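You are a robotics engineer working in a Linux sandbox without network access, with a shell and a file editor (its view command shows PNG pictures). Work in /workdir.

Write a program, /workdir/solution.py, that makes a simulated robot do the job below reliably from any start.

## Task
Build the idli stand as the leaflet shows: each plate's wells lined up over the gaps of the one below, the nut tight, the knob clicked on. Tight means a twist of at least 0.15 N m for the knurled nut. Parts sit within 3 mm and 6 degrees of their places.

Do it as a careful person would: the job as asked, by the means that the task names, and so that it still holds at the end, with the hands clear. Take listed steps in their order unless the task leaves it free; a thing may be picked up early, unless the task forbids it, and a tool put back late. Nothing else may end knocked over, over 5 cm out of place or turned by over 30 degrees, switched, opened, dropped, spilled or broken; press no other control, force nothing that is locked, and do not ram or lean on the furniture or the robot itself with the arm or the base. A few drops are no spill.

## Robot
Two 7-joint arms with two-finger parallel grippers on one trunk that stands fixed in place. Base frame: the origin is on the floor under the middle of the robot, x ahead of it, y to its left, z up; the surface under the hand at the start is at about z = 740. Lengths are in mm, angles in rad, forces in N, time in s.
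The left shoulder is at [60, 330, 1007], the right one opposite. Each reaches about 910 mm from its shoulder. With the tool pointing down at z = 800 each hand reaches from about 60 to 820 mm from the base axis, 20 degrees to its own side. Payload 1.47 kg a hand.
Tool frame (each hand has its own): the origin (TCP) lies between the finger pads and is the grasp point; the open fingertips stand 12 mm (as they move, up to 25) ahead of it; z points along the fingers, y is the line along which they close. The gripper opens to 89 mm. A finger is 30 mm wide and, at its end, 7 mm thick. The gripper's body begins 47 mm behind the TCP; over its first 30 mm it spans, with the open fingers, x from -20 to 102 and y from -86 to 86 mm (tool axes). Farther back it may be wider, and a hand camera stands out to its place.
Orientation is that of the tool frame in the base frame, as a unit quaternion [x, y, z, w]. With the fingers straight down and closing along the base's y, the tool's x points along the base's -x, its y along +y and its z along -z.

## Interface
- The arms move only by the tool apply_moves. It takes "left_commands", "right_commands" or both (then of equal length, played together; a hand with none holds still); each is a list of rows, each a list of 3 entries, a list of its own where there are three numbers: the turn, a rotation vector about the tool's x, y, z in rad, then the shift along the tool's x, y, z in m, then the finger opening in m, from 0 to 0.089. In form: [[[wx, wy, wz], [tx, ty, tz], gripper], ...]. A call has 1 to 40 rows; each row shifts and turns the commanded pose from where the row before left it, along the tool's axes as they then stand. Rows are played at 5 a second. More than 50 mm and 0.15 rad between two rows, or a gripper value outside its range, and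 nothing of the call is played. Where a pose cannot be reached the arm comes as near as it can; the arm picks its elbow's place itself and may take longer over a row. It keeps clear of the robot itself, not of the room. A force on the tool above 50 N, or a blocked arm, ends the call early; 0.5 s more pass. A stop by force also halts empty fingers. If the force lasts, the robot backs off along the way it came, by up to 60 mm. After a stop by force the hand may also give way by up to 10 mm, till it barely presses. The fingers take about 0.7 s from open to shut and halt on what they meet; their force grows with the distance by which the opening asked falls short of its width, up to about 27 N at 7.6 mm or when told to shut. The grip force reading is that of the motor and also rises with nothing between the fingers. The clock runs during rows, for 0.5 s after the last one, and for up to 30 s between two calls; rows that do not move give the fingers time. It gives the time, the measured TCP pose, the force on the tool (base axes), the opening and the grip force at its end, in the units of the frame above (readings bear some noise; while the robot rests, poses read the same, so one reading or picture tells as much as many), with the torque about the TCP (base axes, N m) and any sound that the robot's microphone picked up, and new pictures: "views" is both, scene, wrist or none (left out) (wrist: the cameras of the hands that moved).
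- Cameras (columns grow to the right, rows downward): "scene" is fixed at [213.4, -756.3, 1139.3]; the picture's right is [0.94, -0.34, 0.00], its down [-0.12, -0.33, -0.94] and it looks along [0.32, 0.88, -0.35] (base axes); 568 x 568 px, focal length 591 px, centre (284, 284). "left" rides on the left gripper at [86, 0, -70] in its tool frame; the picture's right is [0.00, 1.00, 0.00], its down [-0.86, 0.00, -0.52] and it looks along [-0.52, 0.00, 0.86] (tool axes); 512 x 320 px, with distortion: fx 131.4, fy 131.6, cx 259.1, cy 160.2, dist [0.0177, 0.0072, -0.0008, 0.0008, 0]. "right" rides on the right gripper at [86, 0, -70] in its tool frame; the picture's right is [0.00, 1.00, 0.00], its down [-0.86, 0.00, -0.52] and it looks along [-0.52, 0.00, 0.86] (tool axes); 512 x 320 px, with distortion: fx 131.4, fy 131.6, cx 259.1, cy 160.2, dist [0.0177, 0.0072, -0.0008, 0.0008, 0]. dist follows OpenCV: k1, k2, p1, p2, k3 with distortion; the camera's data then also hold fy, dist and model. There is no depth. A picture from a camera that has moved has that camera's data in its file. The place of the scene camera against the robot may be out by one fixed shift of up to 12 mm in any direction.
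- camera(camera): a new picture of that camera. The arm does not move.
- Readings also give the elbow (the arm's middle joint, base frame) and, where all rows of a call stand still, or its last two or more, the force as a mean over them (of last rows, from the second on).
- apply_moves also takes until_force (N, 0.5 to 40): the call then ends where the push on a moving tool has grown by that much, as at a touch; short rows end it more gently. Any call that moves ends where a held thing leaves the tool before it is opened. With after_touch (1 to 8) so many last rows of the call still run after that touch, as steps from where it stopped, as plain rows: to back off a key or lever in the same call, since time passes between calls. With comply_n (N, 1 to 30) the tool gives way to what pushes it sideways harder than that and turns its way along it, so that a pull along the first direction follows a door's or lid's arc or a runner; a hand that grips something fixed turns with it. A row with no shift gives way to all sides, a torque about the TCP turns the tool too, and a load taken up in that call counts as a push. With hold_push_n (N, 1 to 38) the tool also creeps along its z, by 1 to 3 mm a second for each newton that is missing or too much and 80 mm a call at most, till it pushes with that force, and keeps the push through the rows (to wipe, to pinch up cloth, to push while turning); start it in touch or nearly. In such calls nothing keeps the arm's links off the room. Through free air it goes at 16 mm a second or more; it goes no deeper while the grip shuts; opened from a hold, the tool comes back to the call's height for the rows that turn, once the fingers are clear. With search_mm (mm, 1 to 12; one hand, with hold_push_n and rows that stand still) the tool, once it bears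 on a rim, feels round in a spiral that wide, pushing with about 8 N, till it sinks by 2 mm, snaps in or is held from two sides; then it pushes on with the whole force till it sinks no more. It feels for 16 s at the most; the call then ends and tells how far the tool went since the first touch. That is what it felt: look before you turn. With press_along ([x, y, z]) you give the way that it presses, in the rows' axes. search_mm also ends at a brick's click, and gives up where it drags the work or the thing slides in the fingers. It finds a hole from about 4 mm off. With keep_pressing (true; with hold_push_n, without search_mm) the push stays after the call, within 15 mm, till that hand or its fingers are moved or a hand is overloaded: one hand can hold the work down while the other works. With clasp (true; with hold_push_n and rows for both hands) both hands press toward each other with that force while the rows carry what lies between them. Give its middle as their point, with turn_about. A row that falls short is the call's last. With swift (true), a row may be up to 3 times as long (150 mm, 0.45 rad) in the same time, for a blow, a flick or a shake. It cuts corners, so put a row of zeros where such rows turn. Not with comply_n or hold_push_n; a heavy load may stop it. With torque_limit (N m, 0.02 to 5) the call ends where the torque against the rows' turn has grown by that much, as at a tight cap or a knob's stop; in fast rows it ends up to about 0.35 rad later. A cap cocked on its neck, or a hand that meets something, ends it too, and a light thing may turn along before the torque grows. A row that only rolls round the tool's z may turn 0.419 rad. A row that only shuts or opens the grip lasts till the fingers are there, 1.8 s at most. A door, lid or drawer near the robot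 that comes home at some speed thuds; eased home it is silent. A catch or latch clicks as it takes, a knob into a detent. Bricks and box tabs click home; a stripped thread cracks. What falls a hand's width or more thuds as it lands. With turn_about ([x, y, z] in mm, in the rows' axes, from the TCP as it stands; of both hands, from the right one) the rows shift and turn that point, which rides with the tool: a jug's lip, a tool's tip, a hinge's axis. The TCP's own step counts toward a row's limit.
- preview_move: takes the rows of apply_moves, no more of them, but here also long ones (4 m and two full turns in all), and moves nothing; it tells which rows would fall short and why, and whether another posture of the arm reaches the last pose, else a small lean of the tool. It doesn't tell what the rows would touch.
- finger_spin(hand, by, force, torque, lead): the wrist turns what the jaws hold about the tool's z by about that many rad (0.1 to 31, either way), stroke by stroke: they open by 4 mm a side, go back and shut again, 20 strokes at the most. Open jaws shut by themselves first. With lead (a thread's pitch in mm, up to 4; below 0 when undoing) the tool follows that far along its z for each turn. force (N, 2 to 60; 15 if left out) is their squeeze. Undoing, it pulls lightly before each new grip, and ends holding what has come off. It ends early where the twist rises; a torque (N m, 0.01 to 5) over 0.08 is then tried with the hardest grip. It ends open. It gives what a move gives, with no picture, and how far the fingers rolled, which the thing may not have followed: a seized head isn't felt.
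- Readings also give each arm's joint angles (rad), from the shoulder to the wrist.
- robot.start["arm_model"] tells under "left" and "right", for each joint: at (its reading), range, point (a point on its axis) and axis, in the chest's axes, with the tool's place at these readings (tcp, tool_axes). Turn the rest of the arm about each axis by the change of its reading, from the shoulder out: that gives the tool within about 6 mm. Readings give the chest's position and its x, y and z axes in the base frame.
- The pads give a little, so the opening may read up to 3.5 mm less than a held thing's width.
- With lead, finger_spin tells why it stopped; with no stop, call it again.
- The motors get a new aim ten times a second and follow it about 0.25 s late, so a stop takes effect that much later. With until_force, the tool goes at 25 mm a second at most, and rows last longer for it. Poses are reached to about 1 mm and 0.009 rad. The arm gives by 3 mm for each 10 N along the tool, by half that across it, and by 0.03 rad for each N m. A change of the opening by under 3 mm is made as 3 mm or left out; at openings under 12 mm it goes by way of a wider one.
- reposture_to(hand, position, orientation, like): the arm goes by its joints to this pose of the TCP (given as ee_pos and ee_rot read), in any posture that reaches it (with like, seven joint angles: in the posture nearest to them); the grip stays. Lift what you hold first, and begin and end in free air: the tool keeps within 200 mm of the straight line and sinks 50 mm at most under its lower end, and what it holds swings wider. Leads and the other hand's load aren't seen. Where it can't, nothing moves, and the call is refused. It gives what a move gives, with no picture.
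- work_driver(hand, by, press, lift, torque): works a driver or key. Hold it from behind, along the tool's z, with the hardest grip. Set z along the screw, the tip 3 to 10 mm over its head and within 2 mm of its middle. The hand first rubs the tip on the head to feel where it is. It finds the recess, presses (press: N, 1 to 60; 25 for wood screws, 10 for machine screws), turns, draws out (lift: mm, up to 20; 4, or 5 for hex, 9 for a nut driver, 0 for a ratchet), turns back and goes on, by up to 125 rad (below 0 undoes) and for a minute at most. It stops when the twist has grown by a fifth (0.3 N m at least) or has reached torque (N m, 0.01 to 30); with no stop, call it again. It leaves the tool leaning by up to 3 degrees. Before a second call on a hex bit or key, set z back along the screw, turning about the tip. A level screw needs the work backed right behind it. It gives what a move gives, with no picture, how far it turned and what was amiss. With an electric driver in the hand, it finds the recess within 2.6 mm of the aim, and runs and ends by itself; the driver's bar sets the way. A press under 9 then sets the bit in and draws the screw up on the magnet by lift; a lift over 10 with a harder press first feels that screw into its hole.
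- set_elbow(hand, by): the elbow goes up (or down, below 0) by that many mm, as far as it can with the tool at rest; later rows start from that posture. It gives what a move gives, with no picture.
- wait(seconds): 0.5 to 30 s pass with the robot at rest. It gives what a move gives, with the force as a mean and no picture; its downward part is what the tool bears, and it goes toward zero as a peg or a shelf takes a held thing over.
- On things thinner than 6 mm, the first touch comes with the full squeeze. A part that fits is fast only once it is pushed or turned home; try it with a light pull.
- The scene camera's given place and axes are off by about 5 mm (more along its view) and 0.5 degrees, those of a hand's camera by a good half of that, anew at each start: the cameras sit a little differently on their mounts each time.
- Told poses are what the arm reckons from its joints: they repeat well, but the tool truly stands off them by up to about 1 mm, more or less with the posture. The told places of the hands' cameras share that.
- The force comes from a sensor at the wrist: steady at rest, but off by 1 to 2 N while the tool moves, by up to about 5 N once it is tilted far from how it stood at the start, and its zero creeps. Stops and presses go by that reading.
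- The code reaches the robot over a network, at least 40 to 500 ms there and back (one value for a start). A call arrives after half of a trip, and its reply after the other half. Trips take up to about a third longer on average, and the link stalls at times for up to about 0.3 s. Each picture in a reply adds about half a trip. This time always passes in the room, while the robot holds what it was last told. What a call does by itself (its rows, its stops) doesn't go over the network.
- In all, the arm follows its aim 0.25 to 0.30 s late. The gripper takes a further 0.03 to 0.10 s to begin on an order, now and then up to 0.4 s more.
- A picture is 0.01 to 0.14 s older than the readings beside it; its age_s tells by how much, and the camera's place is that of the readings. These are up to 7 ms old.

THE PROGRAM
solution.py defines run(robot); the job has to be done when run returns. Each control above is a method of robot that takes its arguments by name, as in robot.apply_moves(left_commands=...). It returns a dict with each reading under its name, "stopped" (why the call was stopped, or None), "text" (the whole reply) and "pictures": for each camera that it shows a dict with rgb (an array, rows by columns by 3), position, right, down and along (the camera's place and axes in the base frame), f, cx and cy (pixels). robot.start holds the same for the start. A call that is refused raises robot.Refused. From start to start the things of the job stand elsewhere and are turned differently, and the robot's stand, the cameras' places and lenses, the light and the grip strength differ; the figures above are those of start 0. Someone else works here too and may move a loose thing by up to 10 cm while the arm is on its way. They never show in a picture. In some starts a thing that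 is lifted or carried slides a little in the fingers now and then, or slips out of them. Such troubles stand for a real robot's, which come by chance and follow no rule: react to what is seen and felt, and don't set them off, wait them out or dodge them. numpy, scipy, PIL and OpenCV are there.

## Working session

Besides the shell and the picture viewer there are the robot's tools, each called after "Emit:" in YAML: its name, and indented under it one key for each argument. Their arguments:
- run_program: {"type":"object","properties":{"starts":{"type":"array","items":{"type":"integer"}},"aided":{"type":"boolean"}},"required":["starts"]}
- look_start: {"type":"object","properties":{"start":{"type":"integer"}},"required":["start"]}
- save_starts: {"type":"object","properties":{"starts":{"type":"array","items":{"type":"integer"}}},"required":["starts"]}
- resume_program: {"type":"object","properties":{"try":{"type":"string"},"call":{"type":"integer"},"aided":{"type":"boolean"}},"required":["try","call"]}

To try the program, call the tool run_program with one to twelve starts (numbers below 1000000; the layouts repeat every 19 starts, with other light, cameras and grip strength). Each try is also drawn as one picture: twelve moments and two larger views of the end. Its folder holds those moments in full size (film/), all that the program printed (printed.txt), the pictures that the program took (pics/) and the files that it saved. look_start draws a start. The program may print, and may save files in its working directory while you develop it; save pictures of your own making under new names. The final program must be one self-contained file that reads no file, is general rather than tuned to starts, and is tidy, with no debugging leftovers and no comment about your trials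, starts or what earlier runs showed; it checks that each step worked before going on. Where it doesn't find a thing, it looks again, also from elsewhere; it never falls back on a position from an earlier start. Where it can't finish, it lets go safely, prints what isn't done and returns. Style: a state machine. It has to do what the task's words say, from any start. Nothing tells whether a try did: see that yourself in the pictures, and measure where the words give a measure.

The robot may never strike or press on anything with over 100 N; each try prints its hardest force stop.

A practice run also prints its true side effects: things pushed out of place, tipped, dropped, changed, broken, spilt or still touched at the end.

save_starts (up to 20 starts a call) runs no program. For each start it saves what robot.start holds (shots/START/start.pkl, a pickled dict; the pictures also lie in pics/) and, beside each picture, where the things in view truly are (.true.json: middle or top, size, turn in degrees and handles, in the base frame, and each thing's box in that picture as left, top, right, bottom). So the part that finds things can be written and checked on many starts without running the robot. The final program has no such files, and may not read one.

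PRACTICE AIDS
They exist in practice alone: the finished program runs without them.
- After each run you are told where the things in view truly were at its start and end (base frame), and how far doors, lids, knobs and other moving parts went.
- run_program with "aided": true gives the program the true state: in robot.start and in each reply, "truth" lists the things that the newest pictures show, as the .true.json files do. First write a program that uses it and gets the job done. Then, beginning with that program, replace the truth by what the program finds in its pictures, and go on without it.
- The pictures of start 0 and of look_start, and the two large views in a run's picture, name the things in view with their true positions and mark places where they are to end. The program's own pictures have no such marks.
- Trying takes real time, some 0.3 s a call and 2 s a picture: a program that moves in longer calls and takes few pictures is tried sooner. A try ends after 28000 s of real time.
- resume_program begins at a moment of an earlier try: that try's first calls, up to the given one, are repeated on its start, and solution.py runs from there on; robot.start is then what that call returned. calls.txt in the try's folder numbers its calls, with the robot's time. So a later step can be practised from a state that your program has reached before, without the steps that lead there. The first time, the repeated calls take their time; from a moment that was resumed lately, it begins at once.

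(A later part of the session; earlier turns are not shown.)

View /tmp/m0.png

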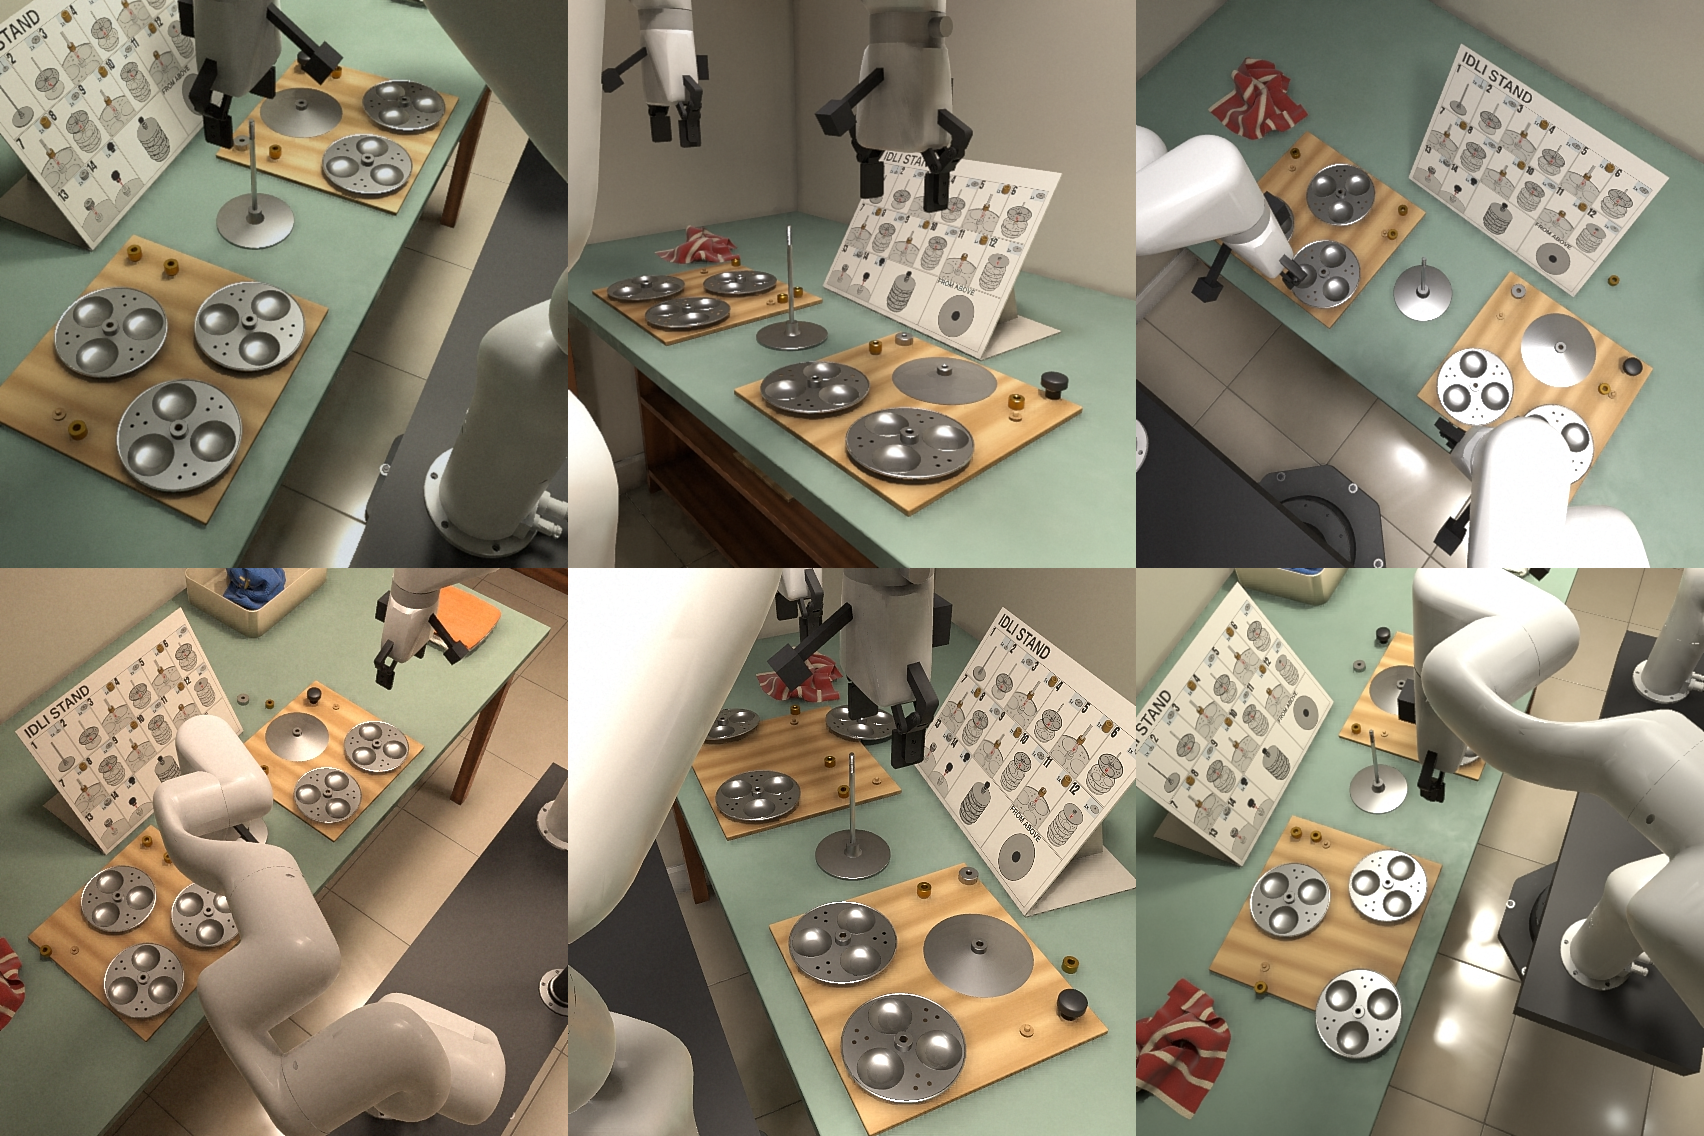

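View /tmp/m1.png

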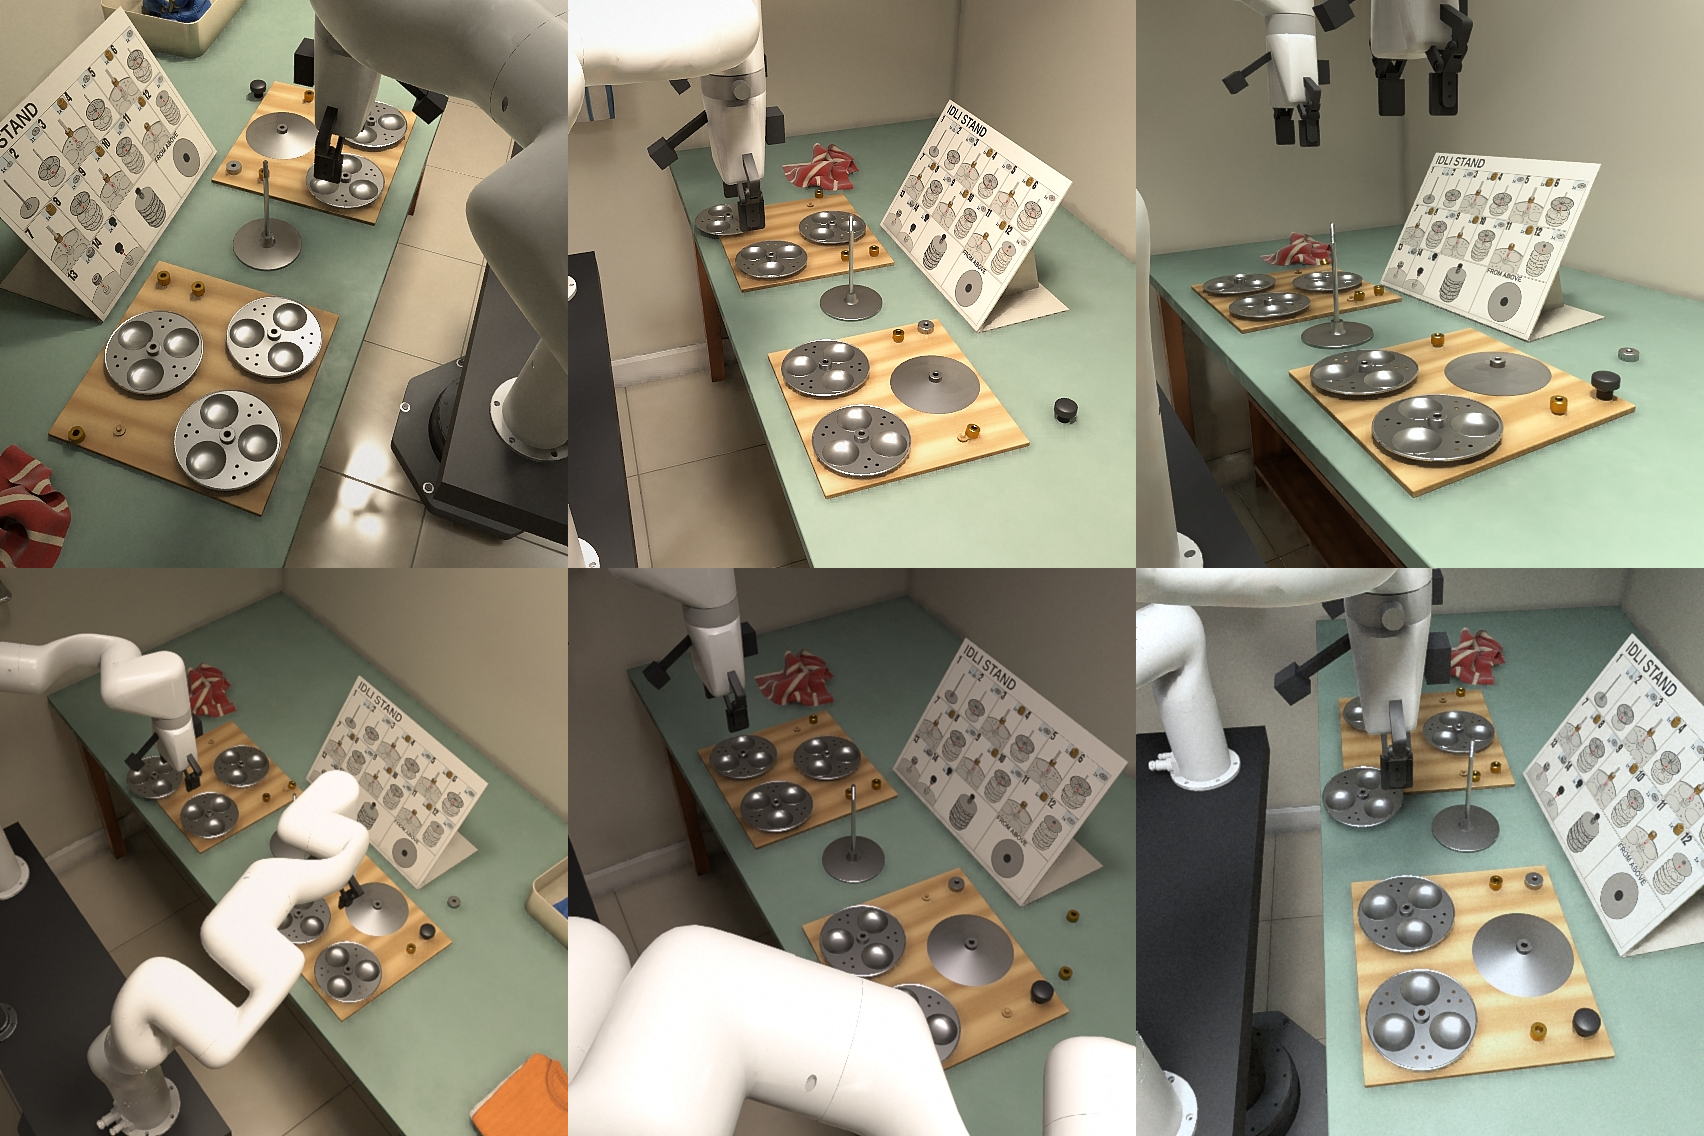

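View /tmp/m2.png

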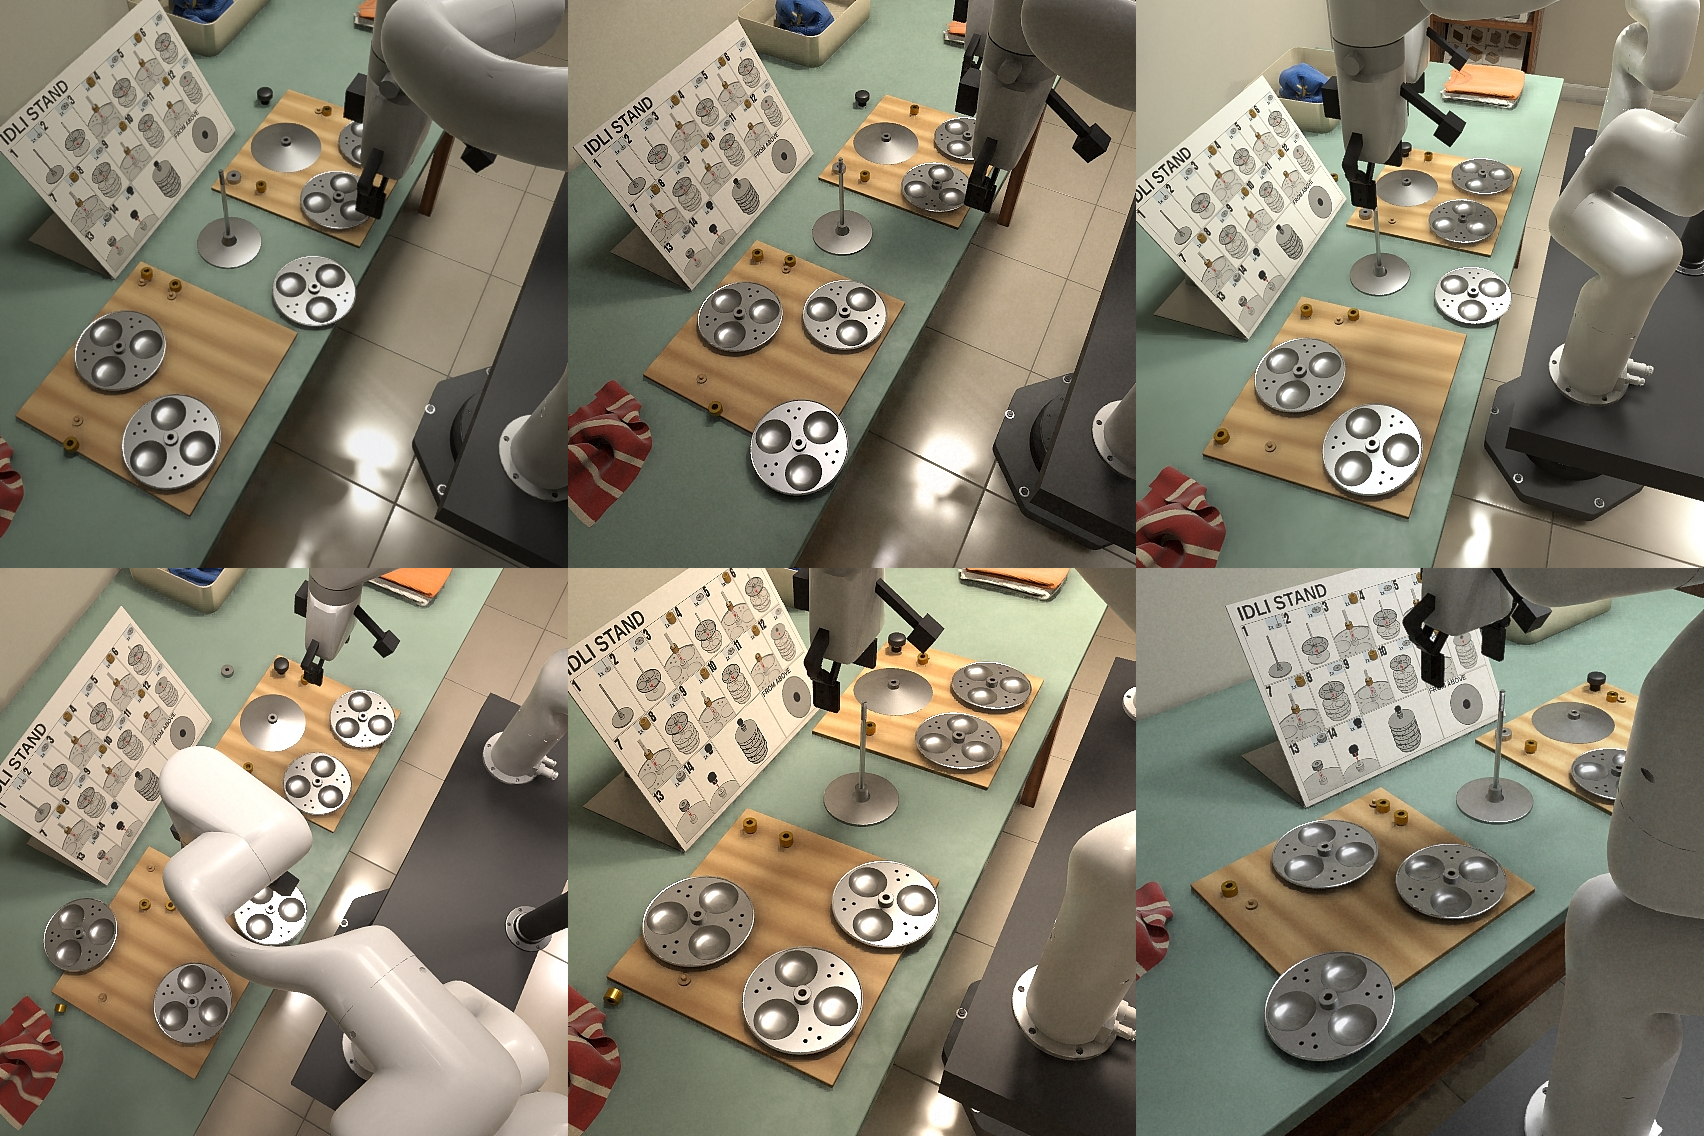

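```bash
cd /workdir; python3 -c "
import json,pickle
names=set()
for i in range(19):
    d={}
    for c in ['scene','left','right']:
        for t in json.load(open(f'shots/{i}/pics/000_{c}.true.json'))['things']:
            d[(t['name'],tuple(t['centre']))]=t
            names.add((t['name'],tuple(t.keys())))
    print(i,[(t['name'],t['centre'],t['tilt'],t['foot_top_z']) for t in d.values() if t['tilt']])
for n in names: print(n)
"
```

```text
0 []
1 []
2 []
3 [('brass spacer', [690.0, 184.0, 757.0], 15, [748.0, 767.0])]
4 []
5 [('idli plate', [355.0, 547.0, 756.0], 7, [733.0, 778.0]), ('idli plate', [604.0, 441.0, 756.0], 7, [737.0, 774.0]), ('brass spacer', [477.0, 237.0, 758.0], 16, [748.0, 768.0])]
6 [('idli plate', [404.0, 566.0, 758.0], 3, [745.0, 772.0])]
7 []
8 [('brass spacer', [651.0, -278.0, 758.0], 15, [748.0, 767.0])]
9 [('brass spacer', [620.0, 496.0, 751.0], 43, [737.0, 764.0]), ('brass spacer', [548.0, 192.0, 758.0], 16, [748.0, 768.0])]
10 [('brass spacer', [761.0, 146.0, 757.0], 15, [748.0, 767.0])]
11 []
12 [('idli plate', [346.0, 203.0, 756.0], 7, [736.0, 775.0])]
13 [('brass spacer', [744.0, 335.0, 758.0], 17, [748.0, 768.0])]
14 [('idli plate', [490.0, 574.0, 759.0], 3, [744.0, 773.0])]
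15 []
16 [('brass spacer', [591.0, 552.0, 749.0], 90, [736.0, 762.0]), ('idli plate', [347.0, 209.0, 755.0], 9, [734.0, 775.0]), ('idli plate', [637.0, 424.0, 757.0], 8, [735.0, 778.0])]
17 [('brass spacer', [548.0, 556.0, 749.0], 90, [736.0, 762.0]), ('brass spacer', [484.0, -263.0, 757.0], 14, [748.0, 767.0])]
18 [('idli plate', [341.0, 424.0, 757.0], 5, [739.0, 775.0])]
('folded white t-shirt', ('name', 'centre', 'size', 'yaw', 'tilt', 'foot_top_z', 'box'))
('idli stand foot', ('name', 'centre', 'size', 'yaw', 'tilt', 'foot_top_z'))
('brass spacer', ('name', 'centre', 'size', 'yaw', 'tilt', 'foot_top_z'))
('folded white t-shirt', ('name', 'centre', 'size', 'yaw', 'tilt', 'foot_top_z'))
('idli plate', ('name', 'centre', 'size', 'yaw', 'tilt', 'foot_top_z', 'box'))
('hood board', ('name', 'centre', 'size', 'yaw', 'tilt', 'foot_top_z', 'box'))
('knurled nut', ('name', 'centre', 'size', 'yaw', 'tilt', 'foot_top_z', 'box'))
('plate board', ('name', 'centre', 'size', 'yaw', 'tilt', 'foot_top_z', 'box'))
('idli stand leaflet', ('name', 'centre', 'size', 'yaw', 'tilt', 'foot_top_z', 'box'))
('idli plate', ('name', 'centre', 'size', 'yaw', 'tilt', 'foot_top_z'))
('knurled nut', ('name', 'centre', 'size', 'yaw', 'tilt', 'foot_top_z'))
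('drip hood', ('name', 'centre', 'size', 'yaw', 'tilt', 'foot_top_z', 'box'))
('folded orange t-shirt', ('name', 'centre', 'size', 'yaw', 'tilt', 'foot_top_z', 'box'))
('idli stand foot', ('name', 'centre', 'size', 'yaw', 'tilt', 'foot_top_z', 'box'))
('brass spacer', ('name', 'centre', 'size', 'yaw', 'tilt', 'foot_top_z', 'box'))
('black lifting knob', ('name', 'centre', 'size', 'yaw', 'tilt', 'foot_top_z', 'box'))
('folded orange t-shirt', ('name', 'centre', 'size', 'yaw', 'tilt', 'foot_top_z'))
```

Emit:
look_start:
  start: 16

```text
clock: 0.0
left_ee_pos: [390.4, 249.3, 1062.6]
left_ee_rot: [-0.001, 1.0, -0.001, 0.001]
left_wrist_force: [0.0, 0.0, 0.0]
left_moment: [0.0, 0.0, 0.0]
left_opening: 88.9
left_gripper_force: 0.0
left_joint angles: [0.613, -0.499, -0.288, 2.215, -0.138, 1.408, -2.761]
left_elbow: [-10.0, 397.2, 1288.2]
right_ee_pos: [437.5, -151.2, 1040.4]
right_ee_rot: [0.0, 1.0, 0.0, 0.0]
right_wrist_force: [0.0, 0.0, 0.0]
right_moment: [0.0, 0.0, 0.0]
right_opening: 88.9
right_gripper_force: 0.0
right_joint angles: [1.452, -0.347, -0.871, 2.042, -0.271, 1.337, -2.466]
right_elbow: [92.0, -401.9, 1293.9]
chest position: [0.0, 0.0, 1007.1]
chest axes: [[1.0, 0.0004, 0.0], [-0.0004, 1.0, 0.0], [0.0, 0.0, 1.0]]
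pictures: runs/002_start16/pics/000_scene.png, runs/002_start16/pics/000_right.png, runs/002_start16/pics/000_left.png
```

```bash
mkdir -p /workdir/dev && cd /workdir && cat > dev/base.py <<'EOF'
import numpy as np, cv2, pickle, json
from scipy.spatial.transform import Rotation as Rot

def tool_rot(az, lean):
    """az: direction (deg) in which the hand faces (0 = +x); lean: deg the tip is swung forward."""
    base = np.diag([-1.0, 1.0, -1.0])
    return Rot.from_euler('z', az, degrees=True).as_matrix() @ Rot.from_euler('y', -lean, degrees=True).as_matrix() @ base

class Bot:
    def __init__(s, robot):
        s.r = robot; s.last = robot.start; s.grip = {'left':0.089,'right':0.089}; s.n=0; s.log=[]
    def pose(s, h):
        return np.array(s.last[h+'_ee_pos'], float), Rot.from_quat(s.last[h+'_ee_rot']).as_matrix()
    def rows(s, h, p, R, step=40, astep=0.13, frm=None):
        p0, R0 = frm or s.pose(h)
        p = np.array(p, float)
        rv = Rot.from_matrix(R0.T @ R).as_rotvec()
        n = int(max(1, np.ceil(np.linalg.norm(p-p0)/step), np.ceil(np.linalg.norm(rv)/astep)))
        out = []
        for i in range(n):
            Ri = R0 @ Rot.from_rotvec(rv*i/n).as_matrix()
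            out.append([list(rv/n), list(Ri.T @ (p-p0)/n/1000), s.grip[h]])
        return out
    def move(s, h, p, R, step=40, pad=1, quiet=False, **kw):
        rows = s.rows(h, p, R, step) + [[[0,0,0],[0,0,0],s.grip[h]]]*pad
        while rows:
            s.last = s.r.apply_moves(**{h+'_commands': rows[:40]}, **kw); rows = rows[40:]
        q, Q = s.pose(h)
        if not quiet: print('move', h, np.round(p,1), 'err', np.round(q-p,2), 'rot', np.round(Rot.from_matrix(Q@R.T).as_rotvec(),4), 'F', s.last[h+'_wrist_force'], s.last['stopped'], 't', s.last['clock'])
        return s.last
    def setgrip(s, h, mm, n=1):
        s.grip[h] = mm/1000
        s.last = s.r.apply_moves(**{h+'_commands': [[[0,0,0],[0,0,0],s.grip[h]]]*n})
        print('grip', h, mm, s.last[h+'_opening'], s.last[h+'_gripper_force'], s.last[h+'_wrist_force'], s.last[h+'_ee_pos'])
    def shot(s, cam, tag):
        r = s.r.camera(camera=cam)
        p = dict(r['pictures'][cam]); p['tag']=tag; p['cam']=cam; p['truth']=r.get('truth')
        p['read']={k:v for k,v in s.last.items() if k not in('pictures','truth','arm_model')}
        s.log.append(p)
        return p
    def save(s):
        pickle.dump(s.log, open('log.pkl','wb'))
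def things(truth, name):
    t = truth['things'] if isinstance(truth, dict) else truth
    return [x for x in t if x['name']==name]
CAM = np.array([86.,0,-70])
EOF
cat > dev/e1.py <<'EOF'
def run(robot):
    b = Bot(robot)
    print(type(robot.start.get('truth')), str(robot.start.get('truth'))[:300])
    def camat(h, c, az, lean, tag):
        R = tool_rot(az, lean)
        b.move(h, np.array(c) - R@CAM, R)
        b.shot(h, tag)
    # right hand: over plates, hood, spacer, nut, knob
    b.move('left', [400,330,1030], tool_rot(0,0))
    camat('right', [450,-155,1000], 0, -31, 'over')
    print(b.last['text'])
    b.setgrip('right', 89)
    camat('right', [443,-241,900], 0, -31, 'plate')
    camat('right', [597,-155,900], 0, -31, 'hood')
    b.move('right', [443,-241,860], tool_rot(0,0))
    b.move('right', [463,-241,800], tool_rot(0,0)); b.shot('right','plate_near')
    b.move('right', [463,-241,860], tool_rot(0,0))
    b.move('right', [463,-241,820], tool_rot(0,30)); b.shot('right','plate_lean'); b.shot('scene','plate_lean')
    b.move('right', [600,-286,830], tool_rot(0,30)); 
    b.move('right', [610,-286,810], tool_rot(0,30)); b.shot('right','spacer_lean'); b.shot('scene','spacer_lean')
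    b.move('right', [600,-100,860], tool_rot(0,30)); 
    b.move('right', [640,-30,815], tool_rot(0,30)); b.shot('right','nut_lean')
    b.move('right', [500,-60,1000], tool_rot(45,30))
    b.move('right', [568,110,985], tool_rot(45,30)); b.shot('right','rod1'); b.shot('scene','rod1')
    b.move('right', [568,110,965], tool_rot(45,0)); b.shot('right','rod2')
    b.move('right', [568,110,1000], tool_rot(0,45)); b.shot('right','leaflet')
    b.move('right', [450,-100,1000], tool_rot(45,30))
    for g in (89,40,20,0):
        b.setgrip('right', g); b.shot('right','g%d'%g); b.shot('scene','g%d'%g)
    for i in range(3):
        b.move('right', [450.3,-100,1000], tool_rot(45,30))
    for i in range(3):
        b.move('right', [450.3,-99.5,1000], tool_rot(45,30))
    r = robot.preview_move(right_commands=b.rows('right',[900,300,800],tool_rot(45,30), step=2000, astep=10))
    print(r)
    b.save()
EOF
cat dev/base.py dev/e1.py > solution.py
```

```text
(no output)
```

View /workdir/runs/002_start16/pics/000_scene.png

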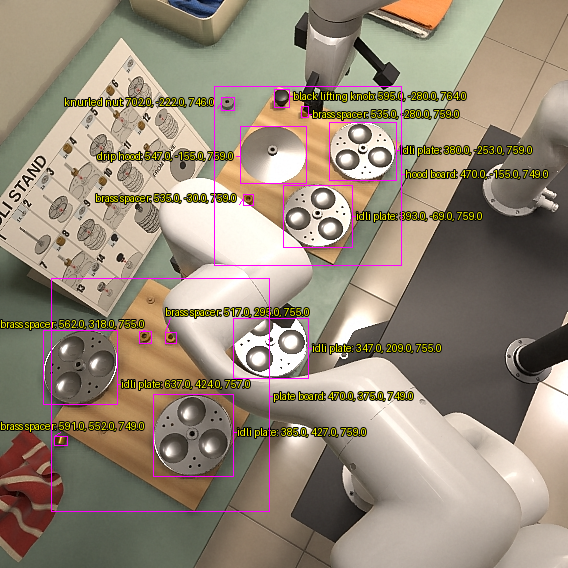

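Emit:
run_program:
  starts: [0]
  aided: true

```text
start 0: the program ran to its end; ended at 50 s after 50 calls; force stops 0; side effects: none; picture: runs/003_start0/film.png
truly, at the start (base frame, mm): idli stand foot middle [568.0, 110.0, 832.0], turned -73.0 degrees; idli plate middle [443.0, 461.0, 759.0], turned 100.0 degrees; brass spacer middle [636.0, 512.0, 755.0], turned 145.0 degrees; idli plate middle [443.0, 289.0, 759.0], turned 165.0 degrees; brass spacer middle [585.0, 250.0, 759.0], turned 90.0 degrees; idli plate middle [597.0, 375.0, 759.0], turned 130.0 degrees; brass spacer middle [645.0, 250.0, 759.0], turned 90.0 degrees; idli plate middle [443.0, -69.0, 759.0], turned -170.0 degrees; brass spacer middle [585.0, -30.0, 759.0], turned 90.0 degrees; idli plate middle [443.0, -241.0, 759.0], turned 115.0 degrees; brass spacer middle [565.0, -286.0, 755.0], turned -50.0 degrees; drip hood middle [597.0, -155.0, 759.0], turned 90.0 degrees; knurled nut middle [645.0, -30.0, 755.0], turned 90.0 degrees; black lifting knob middle [645.0, -280.0, 764.0], turned 90.0 degrees; hood board middle [520.0, -155.0, 749.0], turned -90.0 degrees; plate board middle [520.0, 375.0, 749.0], turned -90.0 degrees
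truly, at the end (base frame, mm): idli stand foot middle [568.0, 110.0, 832.0], turned -73.0 degrees; idli plate middle [443.0, 461.0, 759.0], turned 100.0 degrees; brass spacer middle [636.0, 512.0, 755.0], turned 145.0 degrees; idli plate middle [443.0, 289.0, 759.0], turned 165.0 degrees; brass spacer middle [585.0, 250.0, 759.0], turned 90.0 degrees; idli plate middle [597.0, 375.0, 759.0], turned 130.0 degrees; brass spacer middle [645.0, 250.0, 759.0], turned 90.0 degrees; idli plate middle [443.0, -69.0, 759.0], turned -170.0 degrees; brass spacer middle [585.0, -30.0, 759.0], turned 90.0 degrees; idli plate middle [443.0, -241.0, 759.0], turned 115.0 degrees; brass spacer middle [565.0, -286.0, 755.0], turned -50.0 degrees; drip hood middle [597.0, -155.0, 759.0], turned 90.0 degrees; knurled nut middle [645.0, -30.0, 755.0], turned 90.0 degrees; black lifting knob middle [645.0, -280.0, 764.0], turned 90.0 degrees; hood board middle [520.0, -155.0, 749.0], turned -90.0 degrees; plate board middle [520.0, 375.0, 749.0], turned -90.0 degrees
pose from here)', 'right hand would fall short': 'row 1 (row 1: joint 1 at its end (1 is at the shoulder); short by 293.0 mm and 0.0 rad; no clear posture reaches the last pose from here)', 'truth': [{'name': 'idli stand foot', 'centre': [568.0, 110.0, 832.0], 'size': [116.0, 116.0, 184.0], 'yaw': -73.0, 'tilt': 0, 'foot_top_z': [740.0, 924.0]}, {'name': 'idli plate', 'centre': [443.0, 461.0, 759.0], 'size': [142.0, 142.0, 20.0], 'yaw': 100.0, 'tilt': 0, 'foot_top_z': [749.0, 769.0]}, {'name': 'brass spacer', 'centre': [636.0, 512.0, 755.0], 'size': [20.0, 20.0, 13.0], 'yaw': 145.0, 'tilt': 0, 'foot_top_z': [749.0, 762.0]}, {'name': 'idli plate', 'centre': [443.0, 289.0, 759.0], 'size': [142.0, 142.0, 20.0], 'yaw': 165.0, 'tilt':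 0, 'foot_top_z': [749.0, 769.0]}, {'name': 'brass spacer', 'centre': [585.0, 250.0, 759.0], 'size': [20.0, 20.0, 13.0], 'yaw': 90.0, 'tilt': 0, 'foot_top_z': [753.0, 766.0]}, {'name': 'idli plate', 'centre': [597.0, 375.0, 759.0], 'size': [142.0, 142.0, 20.0], 'yaw': 130.0, 'tilt': 0, 'foot_top_z': [749.0, 769.0]}, {'name': 'brass spacer', 'centre': [645.0, 250.0, 759.0], 'size': [20.0, 20.0, 13.0], 'yaw': 90.0, 'tilt': 0, 'foot_top_z': [753.0, 766.0]}, {'name': 'idli plate', 'centre': [443.0, -69.0, 759.0], 'size': [142.0, 142.0, 20.0], 'yaw': -170.0, 'tilt': 0, 'foot_top_z': [749.0, 769.0]}, {'name': 'brass spacer', 'centre': [585.0, -30.0, 759.0], 'size': [20.0, 20.0, 13.0], 'yaw': 90.0, 'tilt': 0, 'foot_top_z': [753.0, 766.0]}, {'name': 'idli plate', 'centre': [443.0, -241.0, 759.0], 'size': [142.0, 142.0, 20.0], 'yaw': 115.0, 'tilt': 0, 'foot_top_z': [749.0, 769.0]}, {'name': 'brass spacer', 'centre': [565.0, -286.0, 755.0], 'size': [20.0, 20.0, 13.0], 'yaw': -50.0, 'tilt': 0, 'foot_top_z': [749.0, 762.0]}, {'name': 'drip hood', 'centre': [597.0, -155.0, 759.0], 'size': [142.0, 142.0, 20.0], 'yaw': 90.0, 'tilt': 0, 'foot_top_z': [749.0, 769.0]}, {'name': 'knurled nut', 'centre': [645.0, -30.0, 755.0], 'size': [28.0, 28.0, 12.0], 'yaw': 90.0, 'tilt': 0, 'foot_top_z': [749.0, 761.0]}, {'name': 'black lifting knob', 'centre': [645.0, -280.0, 764.0], 'size': [34.0, 34.0, 31.0], 'yaw': 90.0, 'tilt': 0, 'foot_top_z': [749.0, 780.0]}, {'name': 'hood board', 'centre': [520.0, -155.0, 749.0], 'size': [325.0, 310.0, 18.0], 'yaw': -90.0, 'tilt': 0, 'foot_top_z': [740.0, 758.0]}, {'name': 'plate board', 'centre': [520.0, 375.0, 749.0], 'size': [325.0, 310.0, 18.0], 'yaw': -90.0, 'tilt': 0, 'foot_top_z': [740.0, 758.0]}], 'pictures': {}}
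```

```bash
cd /workdir/runs/003_start0; ls . pics film; cut -c1-260 printed.txt | head -70; head -5 calls.txt | cut -c1-200
cat > /workdir/dev/mont.py <<'EOF'
import sys, pickle, numpy as np, cv2
def mont(ims, cols, out, scale=1.0, labels=None):
    ims=[cv2.resize(i,None,fx=scale,fy=scale,interpolation=cv2.INTER_CUBIC) if scale!=1 else i.copy() for i in ims]
    h=max(i.shape[0] for i in ims); w=max(i.shape[1] for i in ims)
    rows=-(-len(ims)//cols)
    W=np.zeros((rows*h,cols*w,3),np.uint8)
    for k,i in enumerate(ims):
        if i.ndim==2: i=np.dstack([i]*3)
        i=np.ascontiguousarray(i)
        if labels: cv2.putText(i,str(labels[k]),(3,14),0,0.45,(255,255,0),1,cv2.LINE_AA)
        W[k//cols*h:k//cols*h+i.shape[0],k%cols*w:k%cols*w+i.shape[1]]=i
    cv2.imwrite(out,W[...,::-1])
EOF
cd /workdir/dev; python3 -c "
from mont import *
L=pickle.load(open('../runs/003_start0/log.pkl','rb'))
P=[p for p in L if p['cam']=='right']
mont([p['rgb'] for p in P[:6]],2,'/tmp/a.png',1.7,[p['tag'] for p in P])
mont([p['rgb'] for p in P[6:12]],2,'/tmp/b.png',1.7,[p['tag'] for p in P[6:]])
"
```

```text
.:
calls.txt
film
film.png
log.pkl
pics
printed.txt
solution.py

film:
00_0s.png
01_6s.png
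02_13s.png
03_20s.png
04_27s.png
05_29s.png
06_34s.png
07_38s.png
08_40s.png
09_43s.png
10_49s.png
11_50s.png

pics:
000_left.json
000_left.png
000_right.json
000_right.png
000_scene.json
000_scene.png
003_right.json
003_right.png
007_right.json
007_right.png
009_right.json
009_right.png
013_right.json
013_right.png
016_right.json
016_right.png
017_scene.json
017_scene.png
020_right.json
020_right.png
021_scene.json
021_scene.png
024_right.json
024_right.png
028_right.json
028_right.png
029_scene.json
029_scene.png
031_right.json
031_right.png
033_right.json
033_right.png
037_right.json
037_right.png
038_scene.json
038_scene.png
040_right.json
040_right.png
041_scene.json
041_scene.png
043_right.json
043_right.png
044_scene.json
044_scene.png
046_right.json
046_right.png
047_scene.json
047_scene.png
<class 'list'> [{'name': 'idli stand foot', 'centre': [568.0, 110.0, 832.0], 'size': [116.0, 116.0, 184.0], 'yaw': -73.0, 'tilt': 0, 'foot_top_z': [740.0, 924.0]}, {'name': 'idli plate', 'centre': [443.0, 461.0, 759.0], 'size': [142.0, 142.0, 20.0], 'yaw': 100
move left [ 400  330 1030] err [ 0.5 -0.3 -0.6] rot [ 0.    -0.002  0.002] F [0.0, -0.2, 0.0] None t 1.6
move right [ 487.7 -155.   895.7] err [-0.66 -0.7  -0.61] rot [ 0.0039 -0.0026 -0.0011] F [-0.2, -0.5, -0.4] None t 3.6
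clock: 3.6
left_ee_pos: [400.4, 329.9, 1030.7]
left_ee_rot: [-0.001, 1.0, 0.0, 0.001]
left_wrist_force: [0.1, 0.0, 0.2]
left_moment: [0.0, 0.02, 0.0]
left_opening: 88.8
left_gripper_force: 0.1
left_joint angles: [1.227, -0.866, -0.855, 2.262, -0.613, 1.543, -2.534]
left_elbow: [29.9, 532.1, 1222.7]
right_ee_pos: [487.0, -155.7, 895.1]
right_ee_rot: [0.0, 0.964, 0.002, -0.266]
right_wrist_force: [-0.2, -0.5, -0.4]
right_moment: [0.07, -0.01, -0.04]
right_opening: 88.8
right_gripper_force: 0.1
right_joint angles: [0.297, 0.463, 0.009, 1.623, 0.155, 1.574, -2.876]
right_elbow: [230.1, -278.0, 1246.0]
right joints allow a turn about the tool's z of: [6.283, -0.175]
chest position: [-0.0, 0.1, 1006.9]
chest axes: [[1.0, 0.0, 0.0], [0.0, 1.0, 0.0], [0.0, 0.0, 1.0]]
grip right 89 88.8 0.0 [-0.4, -0.4, -0.3] [487.4, -155.5, 895.3]
move right [ 480.7 -241.   795.7] err [-0.26 -0.4   0.29] rot [-0.0019  0.0037  0.0005] F [-0.4, -0.3, -0.5] None t 6.5
move right [ 634.7 -155.   795.7] err [-8.56 -4.6   0.49] rot [-0.0039 -0.0026  0.0011] F [-0.8, -0.4, -0.3] None t 8.5
move right [ 443 -241  860] err [-0.5  0.4 -0.7] rot [0.006 0.    0.002] F [0.0, 0.2, -0.1] None t 11.3
move right [ 463 -241  800] err [ 0.  -0.6  1.1] rot [-0.002  0.002 -0.006] F [-0.2, -0.2, -0.2] None t 12.6
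move right [ 463 -241  860] err [ 0.2  0.7 -0.1] rot [-0.002  0.002  0.002] F [-0.1, -0.4, -0.2] None t 14.2
move right [ 463 -241  820] err [-0.6 -0.1 -0.1] rot [ 0.0033 -0.0047  0.003 ] F [0.4, 0.8, 0.4] None t 16.3
move right [ 600 -286  830] err [ 0.8 -1.2 -1.1] rot [-0.0039  0.0079 -0.001 ] F [-0.2, 0.7, 0.1] None t 18.6
move right [ 610 -286  810] err [-0.8  0.7  0.6] rot [ 0.0005 -0.0047 -0.0019] F [0.7, 0.9, 0.4] None t 19.7
move right [ 600 -100  860] err [-0.2  0.7  0. ] rot [ 0.0005 -0.0047 -0.0019] F [0.4, 0.7, 0.2] None t 22.3
move right [640 -30 815] err [-0.4  0.1 -0.3] rot [-0.0019  0.0036 -0.0005] F [0.8, 0.6, 0.5] None t 23.8
move right [ 500  -60 1000] err [ 1.  -1.  -0.3] rot [ 0.001  -0.0017 -0.0011] F [-0.7, 0.4, 0.6] None t 26.5
move right [568 110 985] err [-1.3  0.3  0.6] rot [0.0015 0.0007 0.0014] F [-0.7, 0.8, 0.7] None t 28.4
move right [568 110 965] err [-0.1 -0.4  0.4] rot [ 0.0008 -0.0018  0.005 ] F [-0.2, 0.1, -0.1] None t 30.9
move right [ 568  110 1000] err [0.8 0.2 0.1] rot [0.     0.0014 0.    ] F [1.0, 1.0, 0.8] None t 33.8
move right [ 450 -100 1000] err [-0.7  0.4 -0.2] rot [-0.0007  0.0024 -0.0014] F [-0.3, 0.6, 0.6] None t 36.8
grip right 89 88.8 0.0 [-0.5, 0.4, 0.6] [449.5, -99.5, 1000.2]
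grip right 40 40.3 0.0 [-0.5, 0.5, 0.4] [449.5, -99.6, 1000.2]
grip right 20 20.3 0.0 [-0.4, 0.6, 0.5] [449.5, -99.6, 1000.2]
grip right 0 0.0 19.7 [-0.3, 0.4, 0.9] [449.5, -99.6, 1000.2]
move right [ 450.3 -100.  1000. ] err [-0.1  0.   0.4] rot [-0.0007  0.0024 -0.0014] F [-0.6, 0.8, 0.5] None t 44.5
move right [ 450.3 -100.  1000. ] err [ 0.2 -0.3  0. ] rot [-0.0007  0.0024 -0.0014] F [-0.1, 0.7, 0.7] None t 45.6
move right [ 450.3 -100.  1000. ] err [-0.2  0.2 -0.1] rot [-0.0036 -0.0062  0.0057] F [-0.2, 0.8, 0.6] None t 46.7
move right [ 450.3  -99.5 1000. ] err [-0.1 -0.3  0. ] rot [-0.0007  0.0024 -0.0014] F [-0.4, 0.7, 0.6] None t 47.8
move right [ 450.3  -99.5 1000. ] err [ 0.3  0.5 -0.3] rot [ 0.0083 -0.0028 -0.0018] F [-0.4, 0.3, 0.7] None t 49.0
move right [ 450.3  -99.5 1000. ] err [-0.1 -0.2  0. ] rot [-0.0007  0.0024 -0.0014] F [-0.4, 0.5, 0.6] None t 50.1
{'stopped': None, 'text': 'right hand would fall short: row 1 (row 1: joint 1 at its end (1 is at the shoulder); short by 293.0 mm and 0.0 rad; no clear posture reaches the last pose from here)', 'right hand would fall short': 'row 1 (row 1: joint 1 at its end
1 1.6 s apply_moves
2 3.6 s apply_moves
3 3.7 s camera
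4 4.7 s apply_moves
5 6.5 s apply_moves
```

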